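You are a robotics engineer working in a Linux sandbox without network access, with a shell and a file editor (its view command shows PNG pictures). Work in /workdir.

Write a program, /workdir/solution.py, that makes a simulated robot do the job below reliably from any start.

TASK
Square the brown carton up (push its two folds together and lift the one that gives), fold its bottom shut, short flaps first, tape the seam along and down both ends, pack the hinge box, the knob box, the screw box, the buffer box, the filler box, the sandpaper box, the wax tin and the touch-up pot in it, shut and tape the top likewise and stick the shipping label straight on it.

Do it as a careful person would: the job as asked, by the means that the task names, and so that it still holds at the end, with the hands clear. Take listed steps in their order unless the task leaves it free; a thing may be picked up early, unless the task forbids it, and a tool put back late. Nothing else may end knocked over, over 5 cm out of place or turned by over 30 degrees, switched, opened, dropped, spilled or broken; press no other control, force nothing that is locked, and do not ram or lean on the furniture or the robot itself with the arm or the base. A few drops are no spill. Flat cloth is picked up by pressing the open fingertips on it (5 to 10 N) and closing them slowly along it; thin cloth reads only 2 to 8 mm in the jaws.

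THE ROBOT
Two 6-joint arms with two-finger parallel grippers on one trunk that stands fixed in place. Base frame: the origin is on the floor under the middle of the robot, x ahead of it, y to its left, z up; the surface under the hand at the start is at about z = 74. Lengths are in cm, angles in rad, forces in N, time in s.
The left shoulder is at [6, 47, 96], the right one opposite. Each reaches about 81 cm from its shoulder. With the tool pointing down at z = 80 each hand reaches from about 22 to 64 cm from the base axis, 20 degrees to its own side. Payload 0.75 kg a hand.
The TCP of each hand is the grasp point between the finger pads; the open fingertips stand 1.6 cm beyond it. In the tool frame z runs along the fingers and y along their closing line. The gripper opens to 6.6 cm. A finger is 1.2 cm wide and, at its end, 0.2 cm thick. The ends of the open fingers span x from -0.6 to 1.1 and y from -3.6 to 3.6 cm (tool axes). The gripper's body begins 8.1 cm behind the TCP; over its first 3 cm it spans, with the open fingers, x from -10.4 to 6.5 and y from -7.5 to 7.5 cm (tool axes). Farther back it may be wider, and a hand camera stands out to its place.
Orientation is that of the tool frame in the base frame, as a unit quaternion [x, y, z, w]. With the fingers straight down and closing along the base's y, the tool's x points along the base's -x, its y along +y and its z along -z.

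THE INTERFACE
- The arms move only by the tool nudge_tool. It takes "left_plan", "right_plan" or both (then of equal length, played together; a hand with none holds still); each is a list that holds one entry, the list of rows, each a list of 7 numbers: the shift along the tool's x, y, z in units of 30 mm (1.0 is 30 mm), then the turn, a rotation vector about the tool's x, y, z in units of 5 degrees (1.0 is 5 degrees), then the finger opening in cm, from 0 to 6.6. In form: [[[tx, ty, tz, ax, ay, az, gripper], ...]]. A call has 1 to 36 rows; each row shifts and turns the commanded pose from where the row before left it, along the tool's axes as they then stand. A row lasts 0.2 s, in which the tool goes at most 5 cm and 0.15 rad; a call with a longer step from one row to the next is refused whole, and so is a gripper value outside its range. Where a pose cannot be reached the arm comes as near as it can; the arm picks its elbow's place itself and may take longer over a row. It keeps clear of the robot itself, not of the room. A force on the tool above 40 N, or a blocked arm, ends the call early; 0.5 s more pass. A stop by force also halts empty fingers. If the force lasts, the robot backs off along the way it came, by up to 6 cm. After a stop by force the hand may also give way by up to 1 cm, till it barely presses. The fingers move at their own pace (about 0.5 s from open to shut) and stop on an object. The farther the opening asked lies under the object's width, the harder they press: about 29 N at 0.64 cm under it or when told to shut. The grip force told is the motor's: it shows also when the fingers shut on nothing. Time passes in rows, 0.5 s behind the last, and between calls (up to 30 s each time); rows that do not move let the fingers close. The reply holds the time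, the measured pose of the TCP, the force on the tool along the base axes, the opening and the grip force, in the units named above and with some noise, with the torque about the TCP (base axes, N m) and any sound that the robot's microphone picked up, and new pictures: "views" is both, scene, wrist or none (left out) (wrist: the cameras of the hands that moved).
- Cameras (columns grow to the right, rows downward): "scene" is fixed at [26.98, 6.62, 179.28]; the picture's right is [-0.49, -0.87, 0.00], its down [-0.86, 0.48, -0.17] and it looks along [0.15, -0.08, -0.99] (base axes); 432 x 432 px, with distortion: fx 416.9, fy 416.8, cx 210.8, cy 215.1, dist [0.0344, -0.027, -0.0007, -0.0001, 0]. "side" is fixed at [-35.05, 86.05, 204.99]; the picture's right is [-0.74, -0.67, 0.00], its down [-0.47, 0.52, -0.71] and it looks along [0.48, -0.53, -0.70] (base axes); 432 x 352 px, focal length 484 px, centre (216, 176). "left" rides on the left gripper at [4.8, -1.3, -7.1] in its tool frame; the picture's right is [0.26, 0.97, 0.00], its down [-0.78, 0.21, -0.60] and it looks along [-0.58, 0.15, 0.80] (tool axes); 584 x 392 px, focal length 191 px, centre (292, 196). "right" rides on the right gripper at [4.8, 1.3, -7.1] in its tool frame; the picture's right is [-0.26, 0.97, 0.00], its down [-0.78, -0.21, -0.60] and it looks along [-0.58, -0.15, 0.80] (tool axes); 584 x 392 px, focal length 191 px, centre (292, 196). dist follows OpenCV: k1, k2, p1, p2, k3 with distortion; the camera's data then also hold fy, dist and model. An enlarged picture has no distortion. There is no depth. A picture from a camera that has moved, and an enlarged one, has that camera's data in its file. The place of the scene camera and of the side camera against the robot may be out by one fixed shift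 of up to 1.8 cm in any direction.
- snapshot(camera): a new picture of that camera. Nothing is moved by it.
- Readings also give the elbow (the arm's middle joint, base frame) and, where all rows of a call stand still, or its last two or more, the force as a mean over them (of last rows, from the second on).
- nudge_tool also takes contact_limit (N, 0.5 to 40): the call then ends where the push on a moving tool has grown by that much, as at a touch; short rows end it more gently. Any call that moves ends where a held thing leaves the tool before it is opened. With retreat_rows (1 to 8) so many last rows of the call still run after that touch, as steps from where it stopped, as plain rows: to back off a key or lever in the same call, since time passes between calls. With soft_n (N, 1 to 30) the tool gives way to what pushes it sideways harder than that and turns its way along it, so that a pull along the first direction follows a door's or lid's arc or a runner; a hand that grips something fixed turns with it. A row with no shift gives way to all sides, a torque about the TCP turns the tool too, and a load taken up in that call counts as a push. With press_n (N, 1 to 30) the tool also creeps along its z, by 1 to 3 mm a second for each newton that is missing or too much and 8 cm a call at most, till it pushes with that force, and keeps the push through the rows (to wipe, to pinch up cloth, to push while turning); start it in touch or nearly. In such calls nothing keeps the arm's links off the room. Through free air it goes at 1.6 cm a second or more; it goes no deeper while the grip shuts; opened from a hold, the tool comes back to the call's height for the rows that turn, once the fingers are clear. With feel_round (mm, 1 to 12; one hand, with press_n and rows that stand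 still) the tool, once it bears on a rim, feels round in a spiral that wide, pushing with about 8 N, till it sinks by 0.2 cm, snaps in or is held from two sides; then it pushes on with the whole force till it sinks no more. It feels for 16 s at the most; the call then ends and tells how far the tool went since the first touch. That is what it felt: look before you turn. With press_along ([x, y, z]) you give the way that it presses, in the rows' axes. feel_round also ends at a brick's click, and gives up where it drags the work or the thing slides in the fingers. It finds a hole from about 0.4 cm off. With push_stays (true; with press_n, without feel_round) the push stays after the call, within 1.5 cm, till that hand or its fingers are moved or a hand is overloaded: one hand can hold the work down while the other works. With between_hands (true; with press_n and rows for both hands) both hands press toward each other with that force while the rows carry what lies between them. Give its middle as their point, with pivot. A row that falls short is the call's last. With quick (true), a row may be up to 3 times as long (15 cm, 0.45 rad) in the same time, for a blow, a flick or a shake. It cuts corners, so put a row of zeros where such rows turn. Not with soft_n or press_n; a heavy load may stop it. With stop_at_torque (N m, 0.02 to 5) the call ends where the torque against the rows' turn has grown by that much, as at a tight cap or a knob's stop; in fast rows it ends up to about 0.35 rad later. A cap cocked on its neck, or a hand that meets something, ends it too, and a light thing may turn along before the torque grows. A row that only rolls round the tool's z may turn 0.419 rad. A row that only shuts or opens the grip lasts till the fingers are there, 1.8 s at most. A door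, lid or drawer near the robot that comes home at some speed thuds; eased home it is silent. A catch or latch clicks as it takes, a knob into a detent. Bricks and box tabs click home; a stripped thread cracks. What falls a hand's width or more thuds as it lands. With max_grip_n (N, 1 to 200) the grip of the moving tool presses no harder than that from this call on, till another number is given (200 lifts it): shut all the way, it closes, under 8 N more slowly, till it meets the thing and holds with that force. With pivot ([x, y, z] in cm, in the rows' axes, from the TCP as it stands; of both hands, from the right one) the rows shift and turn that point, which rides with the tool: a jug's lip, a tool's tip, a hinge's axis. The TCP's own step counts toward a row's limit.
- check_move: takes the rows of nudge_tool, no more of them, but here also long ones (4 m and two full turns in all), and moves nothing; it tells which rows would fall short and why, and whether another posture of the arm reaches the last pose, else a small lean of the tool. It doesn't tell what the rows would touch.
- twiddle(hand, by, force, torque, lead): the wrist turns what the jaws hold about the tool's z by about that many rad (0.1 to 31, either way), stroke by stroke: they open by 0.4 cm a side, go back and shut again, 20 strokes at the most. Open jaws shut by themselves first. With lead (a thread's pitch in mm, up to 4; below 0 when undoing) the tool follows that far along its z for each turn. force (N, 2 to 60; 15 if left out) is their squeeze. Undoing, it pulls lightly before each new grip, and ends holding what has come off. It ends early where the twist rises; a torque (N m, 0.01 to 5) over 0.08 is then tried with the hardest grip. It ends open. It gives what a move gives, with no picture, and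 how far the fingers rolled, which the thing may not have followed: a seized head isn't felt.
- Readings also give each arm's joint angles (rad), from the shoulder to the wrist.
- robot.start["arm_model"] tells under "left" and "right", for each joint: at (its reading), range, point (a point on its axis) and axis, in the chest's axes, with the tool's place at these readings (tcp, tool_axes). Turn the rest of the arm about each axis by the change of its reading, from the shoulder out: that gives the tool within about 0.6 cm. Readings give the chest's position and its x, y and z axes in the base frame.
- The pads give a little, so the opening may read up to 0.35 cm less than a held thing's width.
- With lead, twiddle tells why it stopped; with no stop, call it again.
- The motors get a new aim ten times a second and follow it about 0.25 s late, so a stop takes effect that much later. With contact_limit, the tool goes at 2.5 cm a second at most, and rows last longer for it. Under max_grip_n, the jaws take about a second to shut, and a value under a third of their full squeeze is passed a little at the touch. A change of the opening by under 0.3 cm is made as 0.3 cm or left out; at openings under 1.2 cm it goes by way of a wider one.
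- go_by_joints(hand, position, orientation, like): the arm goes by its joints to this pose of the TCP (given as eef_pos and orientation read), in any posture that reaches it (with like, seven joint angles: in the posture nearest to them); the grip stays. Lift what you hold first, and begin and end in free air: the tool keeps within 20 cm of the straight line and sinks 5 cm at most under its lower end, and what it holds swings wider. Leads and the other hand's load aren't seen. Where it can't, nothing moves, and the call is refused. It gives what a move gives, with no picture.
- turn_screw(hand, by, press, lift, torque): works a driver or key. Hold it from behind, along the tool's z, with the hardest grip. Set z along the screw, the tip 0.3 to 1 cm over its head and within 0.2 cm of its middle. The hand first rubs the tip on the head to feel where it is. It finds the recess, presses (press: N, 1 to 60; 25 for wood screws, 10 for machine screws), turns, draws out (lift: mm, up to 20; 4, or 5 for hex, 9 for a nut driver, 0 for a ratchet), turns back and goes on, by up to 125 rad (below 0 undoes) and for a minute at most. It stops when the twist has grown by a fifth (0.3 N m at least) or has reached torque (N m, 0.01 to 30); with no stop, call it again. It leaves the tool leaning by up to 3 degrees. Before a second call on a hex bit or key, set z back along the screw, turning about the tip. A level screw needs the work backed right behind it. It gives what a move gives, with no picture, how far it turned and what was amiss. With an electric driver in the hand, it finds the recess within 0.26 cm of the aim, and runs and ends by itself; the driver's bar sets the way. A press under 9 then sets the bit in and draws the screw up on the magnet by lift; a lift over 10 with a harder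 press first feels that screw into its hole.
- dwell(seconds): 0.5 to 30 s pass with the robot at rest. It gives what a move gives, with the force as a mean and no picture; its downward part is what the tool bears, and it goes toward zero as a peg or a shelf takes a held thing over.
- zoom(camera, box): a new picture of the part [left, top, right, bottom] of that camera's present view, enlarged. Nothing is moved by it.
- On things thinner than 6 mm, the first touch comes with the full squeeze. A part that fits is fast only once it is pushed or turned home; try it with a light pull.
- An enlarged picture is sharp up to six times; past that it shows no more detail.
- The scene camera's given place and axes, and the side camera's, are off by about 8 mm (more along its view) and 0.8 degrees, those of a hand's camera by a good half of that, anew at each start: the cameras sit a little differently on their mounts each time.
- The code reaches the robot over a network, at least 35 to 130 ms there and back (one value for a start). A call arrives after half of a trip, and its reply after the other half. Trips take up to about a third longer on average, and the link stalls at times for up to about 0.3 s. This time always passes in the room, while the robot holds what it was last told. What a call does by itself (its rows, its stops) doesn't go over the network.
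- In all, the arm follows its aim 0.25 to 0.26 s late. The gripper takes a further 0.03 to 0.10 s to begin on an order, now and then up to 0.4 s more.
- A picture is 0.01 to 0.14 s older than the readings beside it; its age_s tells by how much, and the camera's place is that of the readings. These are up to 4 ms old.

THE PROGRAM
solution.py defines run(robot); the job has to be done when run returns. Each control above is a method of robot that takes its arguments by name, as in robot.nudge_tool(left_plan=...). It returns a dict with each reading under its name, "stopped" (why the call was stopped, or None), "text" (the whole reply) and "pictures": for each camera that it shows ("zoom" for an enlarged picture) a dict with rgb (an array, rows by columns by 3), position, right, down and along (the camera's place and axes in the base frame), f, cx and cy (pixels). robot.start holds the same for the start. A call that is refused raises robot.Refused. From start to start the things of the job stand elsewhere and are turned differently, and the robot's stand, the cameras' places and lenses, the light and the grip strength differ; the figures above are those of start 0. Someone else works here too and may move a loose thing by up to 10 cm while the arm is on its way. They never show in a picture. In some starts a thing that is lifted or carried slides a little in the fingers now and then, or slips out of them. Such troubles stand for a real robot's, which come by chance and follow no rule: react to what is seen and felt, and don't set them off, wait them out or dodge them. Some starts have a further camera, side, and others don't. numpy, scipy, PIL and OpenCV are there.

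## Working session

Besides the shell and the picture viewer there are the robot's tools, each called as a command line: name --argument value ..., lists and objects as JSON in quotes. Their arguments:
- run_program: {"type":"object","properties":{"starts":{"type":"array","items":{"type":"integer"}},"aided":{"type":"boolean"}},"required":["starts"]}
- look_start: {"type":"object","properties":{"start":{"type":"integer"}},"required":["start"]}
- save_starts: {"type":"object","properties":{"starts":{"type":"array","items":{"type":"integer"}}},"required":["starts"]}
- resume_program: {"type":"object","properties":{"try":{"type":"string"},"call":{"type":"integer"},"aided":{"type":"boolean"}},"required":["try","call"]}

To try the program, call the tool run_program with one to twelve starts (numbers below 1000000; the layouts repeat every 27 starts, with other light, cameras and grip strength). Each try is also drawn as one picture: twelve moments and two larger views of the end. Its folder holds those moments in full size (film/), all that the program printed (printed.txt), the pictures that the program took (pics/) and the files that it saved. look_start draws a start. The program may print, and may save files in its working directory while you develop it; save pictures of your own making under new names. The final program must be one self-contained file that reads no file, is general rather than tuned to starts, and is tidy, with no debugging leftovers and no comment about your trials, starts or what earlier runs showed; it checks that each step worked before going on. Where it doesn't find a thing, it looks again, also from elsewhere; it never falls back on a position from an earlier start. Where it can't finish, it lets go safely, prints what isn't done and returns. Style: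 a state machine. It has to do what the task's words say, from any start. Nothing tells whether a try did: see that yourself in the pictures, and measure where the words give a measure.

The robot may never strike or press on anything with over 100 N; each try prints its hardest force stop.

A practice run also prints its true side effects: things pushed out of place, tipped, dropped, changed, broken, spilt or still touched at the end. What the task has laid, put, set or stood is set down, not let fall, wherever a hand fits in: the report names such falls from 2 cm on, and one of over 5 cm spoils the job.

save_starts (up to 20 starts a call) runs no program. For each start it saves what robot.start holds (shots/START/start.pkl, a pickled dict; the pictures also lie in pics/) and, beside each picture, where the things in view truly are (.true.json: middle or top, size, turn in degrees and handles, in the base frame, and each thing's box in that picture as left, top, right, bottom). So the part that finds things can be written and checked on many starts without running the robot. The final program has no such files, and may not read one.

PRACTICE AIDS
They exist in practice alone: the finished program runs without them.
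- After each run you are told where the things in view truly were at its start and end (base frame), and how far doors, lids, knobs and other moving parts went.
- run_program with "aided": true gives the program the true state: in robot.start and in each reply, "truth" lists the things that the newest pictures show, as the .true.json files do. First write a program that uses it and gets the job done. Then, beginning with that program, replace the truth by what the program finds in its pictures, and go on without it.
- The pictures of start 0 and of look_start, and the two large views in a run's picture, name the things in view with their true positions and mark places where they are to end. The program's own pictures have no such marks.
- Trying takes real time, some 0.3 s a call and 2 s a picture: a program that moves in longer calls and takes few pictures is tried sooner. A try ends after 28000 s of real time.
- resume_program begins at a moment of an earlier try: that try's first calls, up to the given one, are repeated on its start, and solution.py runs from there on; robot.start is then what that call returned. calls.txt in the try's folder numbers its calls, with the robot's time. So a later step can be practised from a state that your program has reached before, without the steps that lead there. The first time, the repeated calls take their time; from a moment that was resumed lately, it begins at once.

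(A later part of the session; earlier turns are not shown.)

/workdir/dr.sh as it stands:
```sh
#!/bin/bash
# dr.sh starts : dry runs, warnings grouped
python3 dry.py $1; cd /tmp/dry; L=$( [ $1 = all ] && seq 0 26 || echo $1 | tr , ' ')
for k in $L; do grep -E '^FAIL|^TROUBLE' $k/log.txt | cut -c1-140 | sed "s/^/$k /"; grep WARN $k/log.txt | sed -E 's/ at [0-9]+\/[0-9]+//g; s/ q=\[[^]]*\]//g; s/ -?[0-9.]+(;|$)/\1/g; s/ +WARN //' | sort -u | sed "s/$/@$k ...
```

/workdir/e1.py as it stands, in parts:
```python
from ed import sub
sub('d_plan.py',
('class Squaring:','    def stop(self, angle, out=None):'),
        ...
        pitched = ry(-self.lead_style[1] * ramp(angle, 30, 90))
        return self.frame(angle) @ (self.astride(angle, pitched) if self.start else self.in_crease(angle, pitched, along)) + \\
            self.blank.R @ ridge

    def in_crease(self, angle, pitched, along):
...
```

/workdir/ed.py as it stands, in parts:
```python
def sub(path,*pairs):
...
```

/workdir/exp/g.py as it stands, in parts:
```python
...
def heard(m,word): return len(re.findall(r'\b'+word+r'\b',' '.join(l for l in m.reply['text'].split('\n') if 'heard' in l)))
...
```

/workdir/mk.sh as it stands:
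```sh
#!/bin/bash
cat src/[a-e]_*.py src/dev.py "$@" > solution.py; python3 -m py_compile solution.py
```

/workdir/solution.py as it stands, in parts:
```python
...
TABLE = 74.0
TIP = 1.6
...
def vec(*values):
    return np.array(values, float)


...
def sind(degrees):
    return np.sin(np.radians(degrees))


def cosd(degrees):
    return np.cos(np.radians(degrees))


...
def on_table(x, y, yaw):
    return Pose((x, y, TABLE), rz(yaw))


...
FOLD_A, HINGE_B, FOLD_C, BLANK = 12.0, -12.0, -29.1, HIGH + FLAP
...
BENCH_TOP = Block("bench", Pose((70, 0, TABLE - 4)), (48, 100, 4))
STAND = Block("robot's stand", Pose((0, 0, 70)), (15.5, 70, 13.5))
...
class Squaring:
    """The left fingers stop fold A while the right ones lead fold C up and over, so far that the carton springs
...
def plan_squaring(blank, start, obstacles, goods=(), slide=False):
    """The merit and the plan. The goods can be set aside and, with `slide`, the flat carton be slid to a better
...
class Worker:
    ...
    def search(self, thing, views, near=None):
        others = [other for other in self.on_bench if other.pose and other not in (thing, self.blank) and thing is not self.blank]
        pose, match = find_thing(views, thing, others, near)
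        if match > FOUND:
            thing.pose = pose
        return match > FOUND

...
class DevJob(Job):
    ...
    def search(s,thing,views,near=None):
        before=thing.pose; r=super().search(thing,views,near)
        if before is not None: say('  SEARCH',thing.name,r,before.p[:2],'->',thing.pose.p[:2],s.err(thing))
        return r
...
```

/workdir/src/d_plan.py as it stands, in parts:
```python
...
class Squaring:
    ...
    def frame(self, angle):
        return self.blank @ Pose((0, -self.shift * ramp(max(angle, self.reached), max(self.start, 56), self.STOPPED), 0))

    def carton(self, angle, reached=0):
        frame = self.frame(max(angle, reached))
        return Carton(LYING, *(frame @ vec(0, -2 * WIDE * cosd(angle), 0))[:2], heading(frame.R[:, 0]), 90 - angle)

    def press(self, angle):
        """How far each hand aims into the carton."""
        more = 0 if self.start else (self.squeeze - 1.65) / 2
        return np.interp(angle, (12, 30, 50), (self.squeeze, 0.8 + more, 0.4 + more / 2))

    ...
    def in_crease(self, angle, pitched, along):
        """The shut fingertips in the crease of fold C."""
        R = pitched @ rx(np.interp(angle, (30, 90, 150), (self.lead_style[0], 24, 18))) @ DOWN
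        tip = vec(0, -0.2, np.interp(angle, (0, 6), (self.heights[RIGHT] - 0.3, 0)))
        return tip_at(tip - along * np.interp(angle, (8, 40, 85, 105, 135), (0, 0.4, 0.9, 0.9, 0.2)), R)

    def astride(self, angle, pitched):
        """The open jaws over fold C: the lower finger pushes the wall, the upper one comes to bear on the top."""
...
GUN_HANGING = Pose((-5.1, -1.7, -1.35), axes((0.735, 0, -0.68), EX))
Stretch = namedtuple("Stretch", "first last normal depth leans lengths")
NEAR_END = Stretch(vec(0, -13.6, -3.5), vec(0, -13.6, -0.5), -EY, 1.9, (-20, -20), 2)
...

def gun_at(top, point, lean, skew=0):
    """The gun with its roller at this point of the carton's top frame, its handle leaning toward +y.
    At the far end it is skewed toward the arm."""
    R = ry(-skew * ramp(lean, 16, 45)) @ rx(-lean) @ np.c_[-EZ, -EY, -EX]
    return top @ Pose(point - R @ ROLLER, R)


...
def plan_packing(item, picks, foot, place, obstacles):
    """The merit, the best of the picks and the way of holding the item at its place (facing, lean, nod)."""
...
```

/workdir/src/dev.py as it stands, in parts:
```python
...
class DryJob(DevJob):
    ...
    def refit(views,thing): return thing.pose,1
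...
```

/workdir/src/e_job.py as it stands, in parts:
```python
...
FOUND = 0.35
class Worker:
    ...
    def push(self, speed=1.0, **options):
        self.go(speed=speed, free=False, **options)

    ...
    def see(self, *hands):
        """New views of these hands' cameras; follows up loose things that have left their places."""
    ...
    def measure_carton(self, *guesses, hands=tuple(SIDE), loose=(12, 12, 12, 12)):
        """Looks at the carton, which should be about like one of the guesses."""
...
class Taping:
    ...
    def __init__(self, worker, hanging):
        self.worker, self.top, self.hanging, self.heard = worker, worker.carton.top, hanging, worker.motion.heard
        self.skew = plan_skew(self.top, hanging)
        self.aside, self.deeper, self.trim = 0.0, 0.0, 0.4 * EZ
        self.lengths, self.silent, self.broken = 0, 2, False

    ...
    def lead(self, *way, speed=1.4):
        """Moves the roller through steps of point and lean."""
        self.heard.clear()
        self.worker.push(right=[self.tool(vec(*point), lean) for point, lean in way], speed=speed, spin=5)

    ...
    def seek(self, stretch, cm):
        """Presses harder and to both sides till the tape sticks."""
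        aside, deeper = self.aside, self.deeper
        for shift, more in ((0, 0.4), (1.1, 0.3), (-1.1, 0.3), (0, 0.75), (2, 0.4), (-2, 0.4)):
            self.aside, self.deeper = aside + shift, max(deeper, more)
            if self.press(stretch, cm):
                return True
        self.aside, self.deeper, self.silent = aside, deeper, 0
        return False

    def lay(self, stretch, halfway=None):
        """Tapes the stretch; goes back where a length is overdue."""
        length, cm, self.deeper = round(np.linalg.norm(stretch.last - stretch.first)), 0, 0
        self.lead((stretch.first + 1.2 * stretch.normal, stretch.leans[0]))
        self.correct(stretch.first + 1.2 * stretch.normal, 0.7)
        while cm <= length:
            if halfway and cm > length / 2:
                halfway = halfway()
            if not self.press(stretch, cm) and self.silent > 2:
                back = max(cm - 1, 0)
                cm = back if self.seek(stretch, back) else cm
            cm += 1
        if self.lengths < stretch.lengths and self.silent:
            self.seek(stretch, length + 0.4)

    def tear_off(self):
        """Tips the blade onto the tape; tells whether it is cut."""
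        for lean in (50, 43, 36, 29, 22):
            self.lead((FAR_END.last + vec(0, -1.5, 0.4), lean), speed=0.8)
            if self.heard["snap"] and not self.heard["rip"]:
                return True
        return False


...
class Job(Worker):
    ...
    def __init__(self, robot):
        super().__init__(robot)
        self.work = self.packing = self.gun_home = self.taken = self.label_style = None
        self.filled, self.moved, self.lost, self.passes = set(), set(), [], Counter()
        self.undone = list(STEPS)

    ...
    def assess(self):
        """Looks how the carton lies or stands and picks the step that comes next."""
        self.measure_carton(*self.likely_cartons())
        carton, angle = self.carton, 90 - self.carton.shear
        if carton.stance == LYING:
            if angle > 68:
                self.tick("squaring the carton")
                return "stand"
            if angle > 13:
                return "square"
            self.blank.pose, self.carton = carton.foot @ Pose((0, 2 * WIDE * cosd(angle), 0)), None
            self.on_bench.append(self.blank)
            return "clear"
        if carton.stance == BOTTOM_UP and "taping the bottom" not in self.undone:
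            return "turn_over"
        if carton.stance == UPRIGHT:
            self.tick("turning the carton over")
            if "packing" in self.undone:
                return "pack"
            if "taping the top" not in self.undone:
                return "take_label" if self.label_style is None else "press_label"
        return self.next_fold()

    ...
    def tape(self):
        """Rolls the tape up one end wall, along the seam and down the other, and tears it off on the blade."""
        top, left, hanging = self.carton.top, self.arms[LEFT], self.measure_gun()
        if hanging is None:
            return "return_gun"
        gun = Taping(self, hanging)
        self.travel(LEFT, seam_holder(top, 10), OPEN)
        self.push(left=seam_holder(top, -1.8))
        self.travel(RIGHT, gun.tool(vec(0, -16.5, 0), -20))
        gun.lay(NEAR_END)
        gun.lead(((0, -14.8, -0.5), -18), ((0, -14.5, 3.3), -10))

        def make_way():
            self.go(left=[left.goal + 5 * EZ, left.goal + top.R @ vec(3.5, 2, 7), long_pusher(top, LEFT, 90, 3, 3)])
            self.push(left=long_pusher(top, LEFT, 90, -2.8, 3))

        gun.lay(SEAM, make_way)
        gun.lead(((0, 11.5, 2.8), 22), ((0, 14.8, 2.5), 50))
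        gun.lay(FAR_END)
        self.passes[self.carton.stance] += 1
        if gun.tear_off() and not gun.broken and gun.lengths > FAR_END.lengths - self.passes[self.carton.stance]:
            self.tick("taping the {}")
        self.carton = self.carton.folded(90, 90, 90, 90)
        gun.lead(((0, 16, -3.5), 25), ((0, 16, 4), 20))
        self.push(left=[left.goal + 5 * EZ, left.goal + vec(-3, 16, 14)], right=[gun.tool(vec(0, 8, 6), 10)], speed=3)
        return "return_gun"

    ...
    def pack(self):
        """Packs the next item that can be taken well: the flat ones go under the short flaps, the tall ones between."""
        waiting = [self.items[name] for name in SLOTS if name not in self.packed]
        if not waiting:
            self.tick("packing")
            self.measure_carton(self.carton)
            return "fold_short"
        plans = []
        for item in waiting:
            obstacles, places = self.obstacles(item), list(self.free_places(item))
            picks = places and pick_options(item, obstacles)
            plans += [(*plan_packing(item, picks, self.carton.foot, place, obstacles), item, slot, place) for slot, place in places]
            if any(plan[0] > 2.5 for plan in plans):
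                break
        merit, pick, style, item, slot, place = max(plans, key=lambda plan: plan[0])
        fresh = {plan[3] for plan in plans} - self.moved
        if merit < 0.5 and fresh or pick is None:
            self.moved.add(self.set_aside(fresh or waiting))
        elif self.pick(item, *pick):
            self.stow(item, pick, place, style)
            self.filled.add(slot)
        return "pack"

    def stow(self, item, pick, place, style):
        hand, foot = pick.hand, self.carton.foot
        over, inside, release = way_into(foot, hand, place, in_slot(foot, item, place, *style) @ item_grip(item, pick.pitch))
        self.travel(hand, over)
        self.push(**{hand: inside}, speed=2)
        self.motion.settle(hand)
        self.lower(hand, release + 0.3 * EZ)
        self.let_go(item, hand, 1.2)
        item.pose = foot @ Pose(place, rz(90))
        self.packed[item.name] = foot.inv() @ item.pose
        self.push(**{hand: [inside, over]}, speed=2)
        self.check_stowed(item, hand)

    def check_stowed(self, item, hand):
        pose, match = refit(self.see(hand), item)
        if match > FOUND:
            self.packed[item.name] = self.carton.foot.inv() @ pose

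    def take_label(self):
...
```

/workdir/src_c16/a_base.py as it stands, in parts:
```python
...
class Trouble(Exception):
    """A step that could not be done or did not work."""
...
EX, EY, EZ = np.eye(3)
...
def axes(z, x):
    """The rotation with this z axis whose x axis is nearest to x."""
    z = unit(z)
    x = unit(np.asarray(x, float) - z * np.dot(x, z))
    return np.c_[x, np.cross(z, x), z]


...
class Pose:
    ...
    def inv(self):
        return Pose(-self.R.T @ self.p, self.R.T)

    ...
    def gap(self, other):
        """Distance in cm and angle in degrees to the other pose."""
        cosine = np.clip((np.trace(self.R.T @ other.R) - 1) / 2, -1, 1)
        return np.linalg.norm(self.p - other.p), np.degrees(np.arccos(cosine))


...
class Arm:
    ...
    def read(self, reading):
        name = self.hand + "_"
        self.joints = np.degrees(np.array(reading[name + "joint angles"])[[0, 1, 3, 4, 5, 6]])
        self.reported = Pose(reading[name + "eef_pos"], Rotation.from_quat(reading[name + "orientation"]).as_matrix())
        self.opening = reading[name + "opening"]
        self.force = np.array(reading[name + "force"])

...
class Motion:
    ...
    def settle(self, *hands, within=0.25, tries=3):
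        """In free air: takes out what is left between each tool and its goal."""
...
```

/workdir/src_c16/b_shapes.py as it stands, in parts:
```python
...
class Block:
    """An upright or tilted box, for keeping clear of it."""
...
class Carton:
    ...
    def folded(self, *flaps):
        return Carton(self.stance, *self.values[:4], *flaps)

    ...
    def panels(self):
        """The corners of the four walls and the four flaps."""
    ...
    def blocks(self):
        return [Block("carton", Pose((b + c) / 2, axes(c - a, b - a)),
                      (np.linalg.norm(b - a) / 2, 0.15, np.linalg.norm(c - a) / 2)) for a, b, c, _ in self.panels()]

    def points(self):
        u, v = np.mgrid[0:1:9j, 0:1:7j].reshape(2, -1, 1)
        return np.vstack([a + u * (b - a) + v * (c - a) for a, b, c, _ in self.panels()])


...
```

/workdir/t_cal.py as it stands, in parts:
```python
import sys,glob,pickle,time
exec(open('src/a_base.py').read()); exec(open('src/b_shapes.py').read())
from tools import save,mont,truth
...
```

```bash
cd /workdir; python3 - <<'EOF'
from ed import sub
sub('d_plan.py','''        return self.frame(angle) @ (self.astride(angle, pitched) if self.start else self.in_crease(angle, pitched, along)) + \\
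            self.blank.R @ ridge
''','''        tool = self.astride(angle, pitched) if self.start else self.in_crease(angle, pitched, along)
        return self.frame(angle) @ (tool + ridge)
''')
EOF
sed -n 195,287p src/c_vision.py; cat tools.py | head -40; grep -h "CARTON assess" runs/089_start*/log.txt | cut -c1-150
```

```text
        mask = self.draw(shapes)
        return self.weight * cv2.mean(self.worth, mask)[0] * cv2.countNonZero(mask)

    def tally(self, shapes):
        """Inside the outline: own, alien, telling and all pixels; in a ring round it: own and telling pixels."""
        mask = self.draw(shapes)
        reach = int(self.margin / 2 * self.zoom * self.view.f / self.range)
        inside, ring = self.worth[mask > 0], self.worth[cv2.dilate(mask, np.ones((2 * reach + 1,) * 2)) > mask]
        return self.weight * vec((inside > 0.5).sum(), (inside < -0.3).sum(), (inside != 0).sum(), len(inside),
                                 (ring > 0.5).sum(), (ring != 0).sum())


def climb(score, x, steps, halvings=4):
    """Pattern search for the highest score."""
    x, best, steps = np.array(x, float), score(x), np.diag(np.array(steps, float))
    for _ in range(halvings + 1):
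        for _ in range(12):
            before = x
            for step in steps[steps.any(axis=1)]:
                for trial in (x + step, x - step):
                    value = score(trial)
                    if value > best:
                        x, best = trial, value
                        break
            if x is before:
                break
            value = score(2 * x - before)
            if value > best:
                x, best = 2 * x - before, value
        steps = steps / 2
    return best, x


def fit(views, look, model, starts, steps, margin=3.0, most=6, prior=lambda x: 0):
    """Fits model(x), a list of convex shapes, to the views; returns x and how well it matches, 1 at best."""
    points = np.vstack([shape for x in starts for shape in model(x)])
    windows = sorted((Window(view, look, points, margin) for view in views), key=lambda w: -w.own * w.weight * w.zoom ** 2)
    windows = [window for window in windows[:most] if window.own > 15]
    if not windows:
        return np.array(starts[0], float), 0

    def score(x):
        shapes = model(x)
        return sum(window.score(shapes) for window in windows) - prior(x)

    rough = max((climb(score, x, steps, 1) for x in starts), key=lambda found: found[0])[1]
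    x = climb(score, rough, np.array(steps) / 2, 3)[1]
    own, alien, known, area, spill, ring = sum(window.tally(model(x)) for window in windows)
    known = max(known, area / 3, 1)
    return x, min(1, 2.5 * own / known) - 2 * alien / known - 1.5 * spill / max(ring, 1)


def spots(views, look, z, size, near=None):
    """The likeliest places on the plane z for a thing of about this size, best first."""
    grid = np.stack(np.meshgrid(np.arange(14, 86, 0.5), np.arange(-70, 60, 0.5), [z], indexing="ij"), axis=-1)[:, :, 0]
    total, seen = 0, 0.5
    for view in views:
        colours = view.colour_at(grid)
        total, seen = total + (look[colours] == 1), seen + (colours != UNSEEN)
    plan = np.float32(total / seen)
    likely = cv2.GaussianBlur(plan, (0, 0), size * 0.6) - cv2.GaussianBlur(plan, (0, 0), size * 1.5)
    if near is not None:
        likely[np.linalg.norm(grid[..., :2] - near[:2], axis=-1) > 16] = 0
    peaks = (likely == cv2.dilate(likely, np.ones((9, 9)))) & (likely > max(0.02, 0.15 * likely.max()))
    return grid[peaks][np.argsort(-likely[peaks])]


def find_thing(views, thing, others=(), near=None):
    """Where the thing stands on the bench, not within other things, and how well it matches there."""
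    def model(x):
        pose = on_table(*x)
        return [pose @ shape for shape in thing.shapes]

    places = [spot for spot in spots(views, thing.look, TABLE + thing.mark[2], thing.patch, near)
              if all(block.distance(spot) > 1.2 for other in others for block in other.blocks())]
    found = [(0, None, 0)]
    for rank, spot in enumerate(places[:3]):
        x, match = fit(views, thing.look, model, [(*(spot - rz(yaw) @ thing.mark)[:2], yaw) for yaw in thing.yaws], thing.steps)
        if np.linalg.norm(on_table(*x) @ thing.mark - spot) < 2 + thing.patch / 2:
            found.append((match - 0.1 * rank, on_table(*x), match))
    return max(found, key=lambda one: one[0])[1:]


def refit(views, thing):
    """The thing's pose near where it was last seen, and how well it matches there."""
    def placed(x):
        return Pose((*x[:2], thing.pose.p[2]), rz(x[2]))

    x, match = fit(views, thing.look, lambda x: [placed(x) @ shape for shape in thing.shapes],
                   [(*thing.pose.p[:2], thing.yaw)], np.array(thing.steps) * 0.7)
    return placed(x), match


import pickle, json, numpy as np, cv2
from PIL import Image
def st(i): return pickle.load(open(f'shots/{i}/start.pkl','rb'))
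def truth(i):
    import glob
    out={}
    for f in sorted(glob.glob(f'shots/{i}/pics/*.true.json')):
        for t in json.load(open(f))['things']: out.setdefault(t['name'],t)
    return out
def save(name,img,s=1):
    if s!=1: img=cv2.resize(img,None,fx=s,fy=s,interpolation=cv2.INTER_CUBIC)
    Image.fromarray(img).save('v/'+name+'.png')
def mont(ims,cols):
    h=max(i.shape[0] for i in ims); w=max(i.shape[1] for i in ims)
    rows=(len(ims)+cols-1)//cols
    M=np.zeros((h*rows,w*cols,3),np.uint8)
    for k,i in enumerate(ims): M[k//cols*h:k//cols*h+i.shape[0],k%cols*w:k%cols*w+i.shape[1]]=i
    return M
import glob, sys, os
def lastrun():
    return sorted(glob.glob('runs/*'))[-1]
def pic(path):
    d=json.load(open(path[:-4]+'.json')); d={k:(np.array(v) if isinstance(v,list) else v) for k,v in d.items()}
    d['rgb']=np.array(Image.open(path).convert('RGB')); return d
def pics(run,pat='*'): return sorted(glob.glob(f'{run}/pics/{pat}.png'))
def show(paths,cols=3,s=1,name='a'):
    ims=[]
    for p in paths:
        im=np.array(Image.open(p).convert('RGB'))
        if s!=1: im=cv2.resize(im,None,fx=s,fy=s,interpolation=cv2.INTER_AREA if s<1 else cv2.INTER_CUBIC)
        cv2.putText(im,os.path.basename(p)[:-4],(3,14),0,0.5,(255,255,0),1); ims.append(im)
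    save(name,mont(ims,cols))
  CARTON assess lying 4 m0.83 [38.5 -15.4 -0.6] err [-0.1 -0. -0.2] yaw 0 tilt 0 wall [85.1]/84 flaps [-0.0, -0.0, None, 0.0] / [0. 0. 0. 0.] 0.2s
  CARTON assess bottom up 4 m0.85 [35.4 -9. 53. ] err [-0.4 -0.2 -0. ] yaw -1 tilt 90 wall [87.7]/89 flaps [104.8, 104.7, 90.2, 90.6] / [86. 86. 87. 8
  CARTON assess lying 4 m0.95 [37.7 -19.9 -4.7] err [0.3 0.4 -0.2] yaw 0 tilt 0 wall [37.4]/39 flaps [-0.0, 0.0, None, 0.1] / [0. 0. 0. 0.] 0.2s
  CARTON assess lying 4 m0.90 [37.1 -10. 5.8] err [0.1 0.4 -0.2] yaw 1 tilt 0 wall [39.7]/41 flaps [-0.0, 0.2, None, 0.3] / [0. 0. 0. 0.] 0.2s
  CARTON assess lying 4 m0.92 [37.8 -16.6 5.8] err [0.2 0.3 -0.2] yaw -0 tilt 0 wall [39.6]/41 flaps [-0.0, 0.2, None, 0.3] / [0. 0. 0. 0.] 0.2s
  CARTON assess lying 4 m0.91 [38. -14.9 4.7] err [0.3 0.3 -0.2] yaw -0 tilt 0 wall [39.6]/41 flaps [-0.0, 0.2, None, 0.3] / [0. 0. 0. 0.] 0.2s
  CARTON assess lying 4 m0.93 [38.4 -18.2 4.3] err [0.2 0.4 -0.2] yaw 0 tilt 0 wall [39.6]/41 flaps [-0.0, 0.2, None, 0.3] / [0. 0. 0. 0.] 0.3s
  CARTON assess lying 4 m0.91 [38.5 -14.9 3.9] err [0.2 0.4 -0.2] yaw -0 tilt 0 wall [39.6]/42 flaps [-0.0, 0.2, None, 0.3] / [0. 0. 0. 0.] 0.2s
  CARTON assess lying 4 m0.88 [38.2 -9.9 3.5] err [0.3 0.6 -0.2] yaw 1 tilt 0 wall [91.8]/92 flaps [-0.0, 0.2, None, 0.3] / [0. 0. 0. 0.] 0.2s
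  CARTON assess lying 4 m0.93 [40.6 -16.8 -5.2] err [0.4 0.5 -0.2] yaw 1 tilt 0 wall [70.0]/70 flaps [-0.4, 0.2, None, 1.2] / [0. 0. 0. 0.] 0.7s
  CARTON assess lying 4 m0.88 [40.4 -16.8 -5.2] err [0.2 0.1 -0.2] yaw 1 tilt 0 wall [70.0]/71 flaps [-0.4, 0.2, 1.2, 1.2] / [0. 0. 0. 0.] 0.2s
  CARTON assess lying 4 m0.90 [40.4 -16.8 -5.2] err [0.2 -0.3 -0.2] yaw 1 tilt 0 wall [70.0]/73 flaps [-0.4, 0.2, 1.2, 1.2] / [0. 0. 0. 0.] 0.2s
  CARTON assess lying 4 m0.86 [36.9 -9.8 2.9] err [-0.3 -0.2 -0.2] yaw -0 tilt 0 wall [85.8]/85 flaps [-0.0, -0.0, None, 0.0] / [0. 0. 0. 0.] 0.2s
  CARTON assess upright 4 m0.94 [35.8 -8.9 54.1] err [-0. -0.6 -0. ] yaw -1 tilt 90 wall [88.8]/90 flaps [90.0, 90.0, 89.5, 90.3] / [87. 88. 90. 90.] 
  CARTON assess lying 4 m0.90 [43.4 -11.3 -2. ] err [0.3 0.3 -0.2] yaw 1 tilt 0 wall [87.1]/88 flaps [-0.0, -0.0, None, 0.1] / [0. 0. 0. 0.] 0.2s
  CARTON assess upright 4 m0.81 [34.9 -2.1 5. ] err [-0.2 0.1 -0. ] yaw 1 tilt 90 wall [87.8]/90 flaps [-0.0, 33.1, 0.1, 0.3] / [0. 32. 2. -2.] 0.5s
  CARTON assess lying 4 m0.74 [39.4 -7.1 -3.2] err [0.8 -0.7 -1.9] yaw -1 tilt 8 wall [27.1]/25 flaps [1.0, 0.0, 0.8, -0.1] / [0. 0. 0. 0.] 0.3s
  CARTON assess lying 4 m0.71 [39.2 -7.1 -4.8] err [1. -0.8 -1.9] yaw -3 tilt 8 wall [27.1]/26 flaps [None, 0.0, 0.8, -0.1] / [0. 0. 0. 0.] 0.2s
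  CARTON assess lying 4 m0.70 [39.2 -7.1 -6.2] err [1.4 -0.9 -1.9] yaw -4 tilt 8 wall [27.1]/26 flaps [1.0, 0.0, 0.8, -0.1] / [0. 0. 0. 0.] 0.2s
  CARTON assess lying 4 m0.71 [39.2 -7. -4.8] err [1. -0.7 -1.9] yaw -3 tilt 8 wall [27.1]/26 flaps [1.0, 0.0, 0.8, -0.1] / [0. 0. 0. 0.] 0.2s
  CARTON assess lying 4 m0.85 [35.8 -7.1 0.6] err [-0.1 0.3 -0.2] yaw 2 tilt 0 wall [91.9]/92 flaps [0.1, 0.0, None, 0.1] / [0. 0. 0. 0.] 0.2s
  CARTON assess bottom up 4 m0.89 [36.3 -9. 53.4] err [-0.3 -0. -0. ] yaw -2 tilt 90 wall [87.7]/90 flaps [104.7, 104.6, 89.6, 90.6] / [80. 82. 89. 10
  CARTON assess upright 4 m0.75 [32.9 -5.1 5.8] err [-0.5 -0.2 -0. ] yaw -0 tilt 90 wall [87.7]/90 flaps [-0.0, -0.0, -0.2, 1.1] / [-1. 3. 0. -1.] 0.5
  CARTON assess lying 4 m0.92 [36.7 -18.6 3.9] err [0.4 0.1 -0.2] yaw -0 tilt 0 wall [29.5]/32 flaps [-0.0, 0.0, None, 0.0] / [0. 0. 0. 0.] 0.3s
  CARTON assess lying 4 m0.30 [33.9 -9.9 24.6] err [-4.2 2.3 -7.5] yaw 12 tilt 37 wall [37.1]/15 flaps [0.7, 0.1, 0.4, 0.2] / [0. 0. 0. 0.] 0.2s
  CARTON assess lying 8 m0.72 [31.5 0.3 15.9] err [3.5 -13.7 -7.5] yaw 3 tilt 37 wall [37.0]/131 flaps [None, 0.1, 0.4, 0.2] / [0. 0. 0. 0.] 4.5s
  CARTON assess lying 4 m0.67 [32.3 0.3 12.9] err [3.5 -13.9 -7.3] yaw -0 tilt 36 wall [36.1]/131 flaps [None, 1.0, 0.7, 0.2] / [0. 0. 0. 0.] 0.3s
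  CARTON assess lying 8 m0.65 [32.5 0.4 12.2] err [3.5 -13.8 -7.2] yaw -1 tilt 36 wall [35.9]/131 flaps [None, 1.0, 0.7, 0.2] / [0. 0. 0. 0.] 5.1s
  CARTON assess lying 4 m0.66 [32.5 0.7 12.2] err [3.5 -13.5 -7.2] yaw -1 tilt 36 wall [35.6]/131 flaps [0.7, 1.0, 0.6, 0.2] / [0. 0. 0. 0.] 0.2s
  CARTON assess lying 8 m0.69 [32.4 0.7 13.2] err [3.6 -13.8 -7.2] yaw 0 tilt 35 wall [35.4]/132 flaps [None, 1.0, 0.6, 0.2] / [0. 0. 0. 0.] 4.0s
  CARTON assess lying 4 m0.68 [32.5 0.7 12.1] err [3.5 -14.3 -7. ] yaw -1 tilt 34 wall [34.3]/134 flaps [None, 1.1, 0.6, 0.2] / [0. 0. 0. 0.] 0.2s
  CARTON assess lying 4 m0.87 [38.5 -10.3 -4.5] err [0.4 -0. -0.2] yaw -1 tilt 0 wall [86.2]/85 flaps [-0.0, -0.0, None, 0.1] / [0. 0. 0. 0.] 0.2s
  CARTON assess upright 4 m0.85 [33.6 1.1 7.2] err [0. -0.3 -0. ] yaw 0 tilt 90 wall [87.8]/90 flaps [61.6, 47.7, 0.6, 0.2] / [54. 50. 1. -2.] 0.5s
  CARTON assess upright 4 m0.80 [38. -6. 55.6] err [0.4 -0.4 -0. ] yaw 1 tilt 90 wall [88.0]/90 flaps [65.0, 86.2, 1.2, 1.4] / [85. 84. 2. -1.] 0.4s
  CARTON assess upright 4 m0.80 [39. -6.2 54.9] err [0.4 -0.3 -0. ] yaw -0 tilt 90 wall [88.1]/90 flaps [65.0, 86.2, 1.4, 1.2] / [85. 85. 3. -1.] 0.4s
  CARTON assess lying 4 m0.26 [32. -21.6 -6.1] err [5.4 0.3 -7. ] yaw 26 tilt 28 wall [98.3]/99 flaps [0.1, 0.3, None, None] / [0. 0. 0. 0.] 0.3s
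  CARTON assess lying 4 m0.35 [29.6 -26.9 -9.1] err [4.8 -4. -6.2] yaw -3 tilt 28 wall [76.9]/94 flaps [0.1, 0.3, None, 0.2] / [0. 0. 0. 0.] 0.3s
  CARTON assess lying 8 m0.23 [30.1 -27.4 85.1] err [3.8 -3.2 -6.1] yaw -90 tilt 28 wall [44.2]/84 flaps [0.1, 0.3, None, 0.2] / [0. 0. 0. 0.] 4.4s
  CARTON assess lying 4 m0.46 [27.6 -31.1 -19.6] err [4.3 -3.5 -6.2] yaw -15 tilt 28 wall [55.1]/77 flaps [0.1, 0.3, None, 0.2] / [0. 0. 0. 0.] 0.3s
  CARTON assess lying 8 m0.33 [28. -32.6 -27.3] err [5.4 -5.5 -6.1] yaw -24 tilt 28 wall [43.2]/77 flaps [0.1, 0.3, None, 0.2] / [0. 0. 0. 0.] 5.4s
  CARTON assess lying 4 m0.88 [39.5 -10.3 -7.4] err [0.9 -0.1 -0.2] yaw -1 tilt 0 wall [86.3]/86 flaps [-0.0, -0.0, None, 0.1] / [0. 0. 0. 0.] 0.2s
  CARTON assess lying 4 m0.85 [37. -8.6 2.8] err [0.5 -0. -0.2] yaw -0 tilt 0 wall [86.4]/88 flaps [-0.0, -0.0, None, 0.0] / [0. 0. 0. 0.] 0.2s
  CARTON assess bottom up 4 m0.87 [35.6 -8.5 50.8] err [0.4 0.1 -0. ] yaw -0 tilt 90 wall [87.7]/88 flaps [104.7, 104.5, 90.2, 90.6] / [92. 92. 88. 91
  CARTON assess bottom up 4 m0.88 [33.7 4. 85.6] err [0.1 0.1 -0. ] yaw -0 tilt 90 wall [87.7]/87 flaps [104.2, 104.2, 90.1, 89.6] / [86. 92. 100. 90.
  CARTON assess bottom up 4 m0.83 [33.6 4. 86.4] err [0.2 0. -0. ] yaw 0 tilt 90 wall [87.7]/88 flaps [104.2, 104.2, 90.1, 89.6] / [90. 92. 88. 87.] 0
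```

```bash
cd /workdir; sed -i 's/if angle > 68:/if angle > 76:/' src/e_job.py; cat > x.py <<'EOF'
SABOTAGE=True
STOP_AT="stand"
EOF
./mk.sh x.py; cat dry.py | head -30; cat > /tmp/t1.py <<'EOF'
import sys,os; sys.path.insert(0,'/workdir'); os.chdir('/tmp')
from solution import *
for th in (14,30,45,70):
  for y in (0,-8):
    blank=on_table(38,y,0)
    m,p=plan_squaring(blank,th,[STAND,BENCH_TOP][:1])
    print(th,y,round(m,2),p.shift,p.x,p.stop_style,p.lead_style)
for a in (30,45,60,80,92,110,125,137):
    p=Squaring(on_table(0,0,0),30,0); P=p.lead(a); r=vec(0,HINGE_B-17.1*cosd(a),TABLE+.3+17.1*sind(a))
    print(a,P@vec(0,-3.3,TIP)-r,P@vec(0,3.3,TIP)-r)
EOF
python3 /tmp/t1.py
```

```text
import os,sys,runpy,pickle,subprocess
if sys.argv[1]=='one':
    k=sys.argv[2]; os.environ['DRY']=k
    class R:
        start=pickle.load(open('/workdir/shots/%s/start.pkl'%k,'rb'))
        class Refused(Exception): pass
        def __getattr__(s,n): return lambda **k: {}
    os.makedirs('/tmp/dry/'+k,exist_ok=True); os.chdir('/tmp/dry/'+k)
    runpy.run_path('/workdir/solution.py')['run'](R())
else:
    from concurrent.futures import ThreadPoolExecutor
    ks=range(27) if sys.argv[1]=='all' else sys.argv[1].split(',')
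    list(ThreadPoolExecutor(2).map(lambda k:subprocess.run([sys.executable,'/workdir/dry.py','one',str(k)],env=dict(os.environ,OMP_NUM_THREADS='1',OPENBLAS_NUM_THREADS='1')),ks))
14 0 4.56 9 0 (27, 40, 0) (45, 0)
14 -8 4.67 0 0 (27, 40, 0) (45, 0)
30 0 4.56 9 0 (27, 40, 0) (45, 0)
30 -8 4.67 0 0 (27, 40, 0) (45, 0)
45 0 4.56 9 0 (27, 40, 0) (45, 0)
45 -8 4.67 0 0 (27, 40, 0) (45, 0)
70 0 4.56 9 0 (27, 40, 0) (45, 0)
70 -8 4.67 0 0 (27, 40, 0) (45, 0)
30 [ 0.    3.65 -3.04] [0.   8.32 1.63]
45 [ 0.    3.94 -3.63] [0.   8.61 1.04]
60 [ 0.    2.71 -4.23] [0.   7.38 0.43]
80 [ 0.    1.16 -4.88] [ 0.    5.83 -0.21]
92 [ 0.    0.13 -5.9 ] [ 0.    4.79 -1.24]
110 [ 0.   -1.16 -4.26] [ 0.    4.67 -1.17]
125 [ 0.   -1.42 -2.72] [ 0.    4.89 -0.79]
137 [ 0.   -1.16 -1.63] [ 0.    5.34 -0.48]
```

```bash
cd /workdir; python3 - <<'EOF'
import glob,re,collections
C=collections.Counter()
for f in sorted(glob.glob('runs/089_start*/log.txt')):
    L=open(f).read().split('\n'); k=0; prev=None
    for i,l in enumerate(L):
        if l.startswith('  TAPE') or l.startswith(' TAPE'):
            w=l.split()
            # was it in a seek
            j=i-1
            while not re.match(r'\d+ \d+ ',L[j]): j-=1
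            inseek='seek' in L[j].split()[2]
            if inseek:
                k+=1; hit=w[5]=='RIP'
                if hit or k==6: C[w[1],k if hit else 'fail']+=1; k=0
            else: k=0
print(sorted(C.items(),key=str))
EOF
grep -h "NOTE" runs/089_start*/log.txt | grep -E "seek|lay:|tear" | cut -c1-170
```

```text
[(('F', 'fail'), 15), (('F', 1), 1), (('F', 2), 5), (('N', 'fail'), 3), (('N', 1), 4), (('N', 2), 1), (('S', 'fail'), 12), (('S', 1), 10), (('S', 2), 1), (('S', 3), 1), (('S', 5), 1)]
  NOTE 579 seek:1695 stopped in row 8 (right hand): the arm was blocked; the commanded pose is now the measured one
  NOTE 685 lay:1708 heard: snap, rip stopped in row 5 (right hand): the arm was blocked; the commanded pose is now the measured one
  NOTE 598 seek:1695 heard: rip, rip
  NOTE 742 seek:1695 stopped in row 7 (right hand): the force on the tool passed its limit at 40 N (the readings are from after the stop); the commanded pose is now the m
  NOTE 190 seek:1695 stopped in row 8 (right hand): the force on the tool passed its limit at 40 N (the readings are from after the stop); the commanded pose is now the m
  NOTE 546 lay:1708 stopped in row 4 (right hand): the force on the tool passed its limit at 40 N (the readings are from after the stop); the commanded pose is now the me
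```

```bash
cd /workdir; cat > e2.py <<'EOF'
from ed import sub
sub('d_plan.py',
('Stretch = namedtuple','\n\ndef gun_at'),
'''# The stretches aim off the seam by as much as the arm and the gun give way under the push.
Stretch = namedtuple("Stretch", "first last normal depth leans lengths")
NEAR_END = Stretch(vec(-0.1, -13.6, -3.1), vec(-0.5, -13.6, -0.1), -EY, 1.9, (-20, -20), 2)
SEAM = Stretch(vec(-0.55, -12, 1.4), vec(0.8, 10.8, 1.4), EZ, 0.8, (-12, -12, -5, 16), 14)
FAR_END = Stretch(vec(1.1, 13.6, 0.3), vec(1.4, 13.6, -2.7), EY, 2.0, (66, 66), 17)
''')
sub('e_job.py',
"self.lengths, self.silent, self.broken = 0, 2, False","self.lengths, self.silent, self.misses, self.broken = 0, 2, 0, False",
"((0, 0.4), (1.1, 0.3), (-1.1, 0.3), (0, 0.75), (2, 0.4), (-2, 0.4))","((0, 0.4), (1.1, 0.3), (-1.1, 0.3), (2, 0.3))",
'''            if self.press(stretch, cm):
                return True
        self.aside, self.deeper, self.silent = aside, deeper, 0
        return False
''','''            if self.press(stretch, cm):
                self.misses = 0
                return True
        self.aside, self.deeper, self.silent, self.misses = aside, deeper, 0, self.misses + 1
        if self.misses > 2 and stretch is not FAR_END:
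            raise Trouble("the tape does not stick")
        return False
''',
'''        """Tapes the stretch; goes back where a length is overdue."""
        length, cm, self.deeper = round(np.linalg.norm(stretch.last - stretch.first)), 0, 0
''','''        """Tapes the stretch, going back where a length is overdue; returns how many lengths it has laid there."""
        length, cm, before, self.deeper = round(np.linalg.norm(stretch.last - stretch.first)), 0, self.lengths, 0
''',
'''            self.seek(stretch, length + 0.4)
''','''            self.seek(stretch, length + 0.4)
        return self.lengths - before
''',
('    def tear_off(self):','\n\n# -----'),
'''    def tear_off(self):
        """Tips the blade onto the tape till it parts."""
        for lean in (50, 43, 36, 29, 22):
            self.lead(((0.5, 12.4, -2.8), lean), speed=0.8)
            if self.heard["snap"]:
                return
''',
"        gun.lay(NEAR_END)\n","        near = gun.lay(NEAR_END)\n",
"((0, 11.5, 2.8), 22), ((0, 14.8, 2.5), 50))\n        gun.lay(FAR_END)\n","((0.8, 11.5, 2.8), 22), ((1, 14.8, 2.5), 50))\n        far = gun.lay(FAR_END)\n",
"        if gun.tear_off() and not gun.broken and gun.lengths > FAR_END.lengths - self.passes[self.carton.stance]:\n",
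"        if near and far and not gun.broken and gun.lengths >= FAR_END.lengths - self.passes[self.carton.stance]:\n",
'''        self.carton = self.carton.folded(90, 90, 90, 90)
        gun.lead(((0, 16, -3.5), 25)''','''        self.carton = self.carton.folded(90, 90, 90, 90)
        gun.tear_off()
        gun.lead(((0, 16, -3.5), 25)''',
# packing
"self.filled, self.moved, self.lost, self.passes = set(), set(), [], Counter()",
"self.filled, self.moved, self.lost, self.passes, self.balked = set(), set(), [], Counter(), Counter()",
'''            plans += [(*plan_packing(item, picks, self.carton.foot, place, obstacles), item, slot, place) for slot, place in places]
''','''            for slot, place in places:
                merit, pick, style = plan_packing(item, picks, self.carton.foot, place, obstacles)
                plans.append((merit - 2 * self.balked[item.name, slot], pick, style, item, slot, place))
''',
'''            self.stow(item, pick, place, style)
            self.filled.add(slot)
''','''            self.balked[item.name, slot] += 1
            self.stow(item, pick, place, style)
            self.filled.add(slot)
            self.check_stowed(item, pick.hand)
''',
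'''        self.push(**{hand: inside}, speed=2)
        self.motion.settle(hand)
''','''        self.push(**{hand: inside}, speed=2)
        if self.arms[hand].pose.gap(self.arms[hand].goal)[0] > 1.6:
            self.push(**{hand: over}, speed=2)
            raise Trouble(f"the {item.name} does not go in")
        self.motion.settle(hand)
''',
'''        self.push(**{hand: [inside, over]}, speed=2)
        self.check_stowed(item, hand)
''','''        self.push(**{hand: [inside, over]}, speed=2)
''',
'''        pose, match = refit(self.see(hand), item)
        if match > FOUND:
            self.packed[item.name] = self.carton.foot.inv() @ pose
''','''        """Looks where the item has come to stand; if that is far from its place, the carton may have shifted."""
        pose, match = refit(self.see(hand), item)
        if match < FOUND or pose.gap(item.pose)[0] > 1.8:
            self.measure_carton(self.carton)
        if match > FOUND:
            self.packed[item.name] = self.carton.foot.inv() @ pose
''')
sub('b_shapes.py',
('        return [Block("carton", Pose((b + c) / 2','\n    def points'),
'''        """The walls and flaps, thickened outward so that no hand slips through between its points."""
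        return [Block("carton", Pose((b + c) / 2, axes(c - a, b - a)) @ Pose(0.65 * outward * EY),
                      (np.linalg.norm(b - a) / 2, 0.8, np.linalg.norm(c - a) / 2))
                for (a, b, c, _), outward in zip(self.panels(), np.repeat((1, -1), 4))]
''')
EOF
python3 e2.py; grep -h STOWED runs/089_start*/log.txt | cut -c1-120 | head -70; grep -h "stow:" runs/089_start*/log.txt | awk '{print $3}' | sort | uniq -c
```

```text
  STOWED filler box [3.5 7.6 0.6] true (array([4. , 7.2, 1.9]), np.float64(2.0), 0)
  STOWED filler box [3.97 -9.34 0.6 ] true (array([4. , -8. , 2.8]), np.float64(1.0), 13)
  STOWED buffer box [-3.48 -8.84 0.6 ] true (array([-2.9, -8.5, 2.3]), np.float64(-4.0), 6)
  STOWED wax tin [-3.36 9.64 0.6 ] true (array([-2.8, 9.2, 2.3]), np.float64(77.0), 5)
  STOWED hinge box [3.79 -0.01 0.6 ] true (array([4.1, 0.1, 2.1]), np.float64(0.0), 0)
  STOWED knob box [-3.36 2.45 0.6 ] true (array([-3. , 2.4, 2.8]), np.float64(84.0), 8)
  STOWED touch-up pot [-3.4 -2.4 0.6] true (array([-2.9, -2.5, 2.7]), np.float64(-75.0), 11)
  STOWED sandpaper box [3.4 8.14 0.6 ] true (array([3.5, 8.2, 2. ]), np.float64(4.0), 0)
  STOWED screw box [3.44 0.5 4.2 ] true (array([3.7, 0.5, 5.3]), np.float64(1.0), 0)
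  STOWED sandpaper box [3.77 8.54 0.6 ] true (array([3.8, 8.2, 2.2]), np.float64(6.0), 3)
  STOWED buffer box [-3.84 -9.06 0.6 ] true (array([-3.6, -8.9, 2.4]), np.float64(2.0), 7)
  STOWED wax tin [-3.5 8.6 0.6] true (array([-4. , 12. , 2.1]), np.float64(55.0), 1)
  STOWED hinge box [3.65 0.4 0.6 ] true (array([3.5, 0.1, 2.5]), np.float64(-1.0), 5)
  STOWED knob box [-2.61 -8.21 0.6 ] true (array([-2.5, -6.8, 3.2]), np.float64(-79.0), 90)
  STOWED touch-up pot [-3.7 2.67 0.6 ] true (array([-0.7, 1.6, 2.6]), np.float64(1.0), 89)
  STOWED filler box [3.84 7.47 0.6 ] true (array([3.9, 7.6, 1.9]), np.float64(-0.0), 1)
  STOWED sandpaper box [3.73 -7.49 0.6 ] true (array([3.7, -7.9, 2.3]), np.float64(0.0), 3)
  STOWED buffer box [-3.81 8.74 0.6 ] true (array([-3.3, 8.3, 1.9]), np.float64(2.0), 0)
  STOWED wax tin [-3.92 -9.21 0.6 ] true (array([-3.1, -9.2, 2.1]), np.float64(-14.0), 0)
  STOWED hinge box [4.04 -0.13 0.6 ] true (array([4.1, -0.4, 2.1]), np.float64(-0.0), 0)
  STOWED knob box [-3.74 2.23 0.6 ] true (array([-3.4, 2. , 2.7]), np.float64(0.0), 6)
  STOWED touch-up pot [-3.9 -2.87 0.6 ] true (array([-3.2, -3.1, 2.6]), np.float64(-60.0), 8)
  STOWED screw box [3.73 0.03 4.2 ] true (array([3.8, -0.3, 5.3]), np.float64(1.0), 0)
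  STOWED sandpaper box [4.1 -7.35 0.6 ] true (array([3.5, -7.4, 2.8]), np.float64(-2.0), 10)
  STOWED buffer box [-3.3 -9.38 0.6 ] true (array([-3.4, -9.2, 2.1]), np.float64(-1.0), 5)
  STOWED wax tin [-3.5 8.6 0.6] true (array([-4. , 14.4, 2. ]), np.float64(-82.0), 0)
  STOWED hinge box [3.72 -1.94 0.6 ] true (array([3.3, -1.8, 2.5]), np.float64(0.0), 0)
  STOWED knob box [-3.37 0.61 0.6 ] true (array([-3.7, 0.6, 3.8]), np.float64(-11.0), 35)
  STOWED touch-up pot [-3.19 -5.45 0.6 ] true (array([-3.3, -4.9, 2.9]), np.float64(-78.0), 88)
  STOWED filler box [5.52 7.62 0.6 ] true (array([4.1, 8. , 3.9]), np.float64(-1.0), 0)
  STOWED screw box [4.13 -1.64 4.2 ] true (array([3.6, -1.6, 5.7]), np.float64(0.0), 0)
  STOWED filler box [3.5 7.6 0.6] true (array([2.8, 7.8, 2.2]), np.float64(-0.0), 4)
  STOWED sandpaper box [3.83 -7.37 0.6 ] true (array([2.7, -7.3, 2.4]), np.float64(1.0), 4)
  STOWED buffer box [-3.25 -8.9 0.6 ] true (array([-4. , -8.6, 1.9]), np.float64(-1.0), 1)
  STOWED hinge box [3.71 0.09 0.6 ] true (array([2.8, 0.3, 2.1]), np.float64(3.0), 0)
  STOWED knob box [-3.51 2.69 0.6 ] true (array([-4.3, 2.7, 2.7]), np.float64(-5.0), 6)
  STOWED touch-up pot [-3.48 -2.3 0.6 ] true (array([-4.3, -2.3, 2.7]), np.float64(-15.0), 5)
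  STOWED wax tin [-3.5 8.6 0.6] true (array([-4.1, 9.4, 2.1]), np.float64(8.0), 0)
  STOWED screw box [3.3 0.08 4.2 ] true (array([2.8, 0.1, 5.3]), np.float64(-0.0), 0)
     41 stow:2223
     39 stow:2224
     79 stow:2226
     39 stow:2230
```

```bash
cd /workdir; grep -h -E "stow:222[34]" runs/089_start*/log.txt | python3 -c "
import sys,re,numpy as np
for l in sys.stdin:
    m=re.search(r'e\[([^]]*)\]',l); e=np.array(m.group(1).split(),float); print(l.split()[2][-4:],round(np.linalg.norm(e),1),end='; ')
"; sed -n 2221,2231p runs/089_start43/solution.py; ./mk.sh x.py; echo 'STOP_AT=None' > x0.py; ./mk.sh x0.py; time ./dr.sh all | grep -v "stow:"
```

```text
2223 0.1; 2224 0.5; 2223 0.0;         hand, foot = pick.hand, self.carton.foot
        over, inside, release = way_into(foot, hand, place, in_slot(foot, item, place, *style) @ item_grip(item, pick.pitch))
        self.travel(hand, over)
        self.push(**{hand: inside}, speed=2)
        self.motion.settle(hand)
        self.lower(hand, release + 0.3 * EZ)
        self.let_go(item, hand, 1.2)
        item.pose = foot @ Pose(place, rz(90))
        self.packed[item.name] = foot.inv() @ item.pose
        self.push(**{hand: [inside, over]}, speed=2)
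        self.check_stowed(item, hand)
15 FAIL tape 74 NoWay('the right arm has no free way') 
15 TROUBLE tape 74 the right arm has no free way [2141, 1566]
6 FAIL tape 82 NoWay('the right arm has no free way') 
6 TROUBLE tape 82 the right arm has no free way [2141, 1566]
drag:1852 left/buffer box: 7 10
drag:1852 left/filler box: 26
fetch_gun:2110 right/tape gun: 8 11 16 25 26
pick:1870 left/sandpaper box: 8
stand:2049 left/robot's stand: 2 3 4 5 8 9 12 17 18 19 22 23 24 25
take_label:2298 right/carton: 11
take_label:2298 right/tape gun: 16 26
take_label:2300 right/carton; right/shipping label: 11
take_label:2302 right/shipping label: 0 1 2 3 4 5 7 8 9 10 13 14 17 18 21 22 23 24 25
turn_over:2199 right/shipping label: 22
turn_over:2199 right/tape gun: 16 26
turn_over:2202 right/tape gun: 16 26Traceback (most recent call last):
  File "<string>", line 4, in <module>
    m=re.search(r'e\[([^]]*)\]',l); e=np.array(m.group(1).split(),float); print(l.split()[2][-4:],round(np.linalg.norm(e),1),end='; ')
                                               ^^^^^^^
AttributeError: 'NoneType' object has no attribute 'group'

real	5m38.817s
user	10m57.378s
sys	0m1.566s
```

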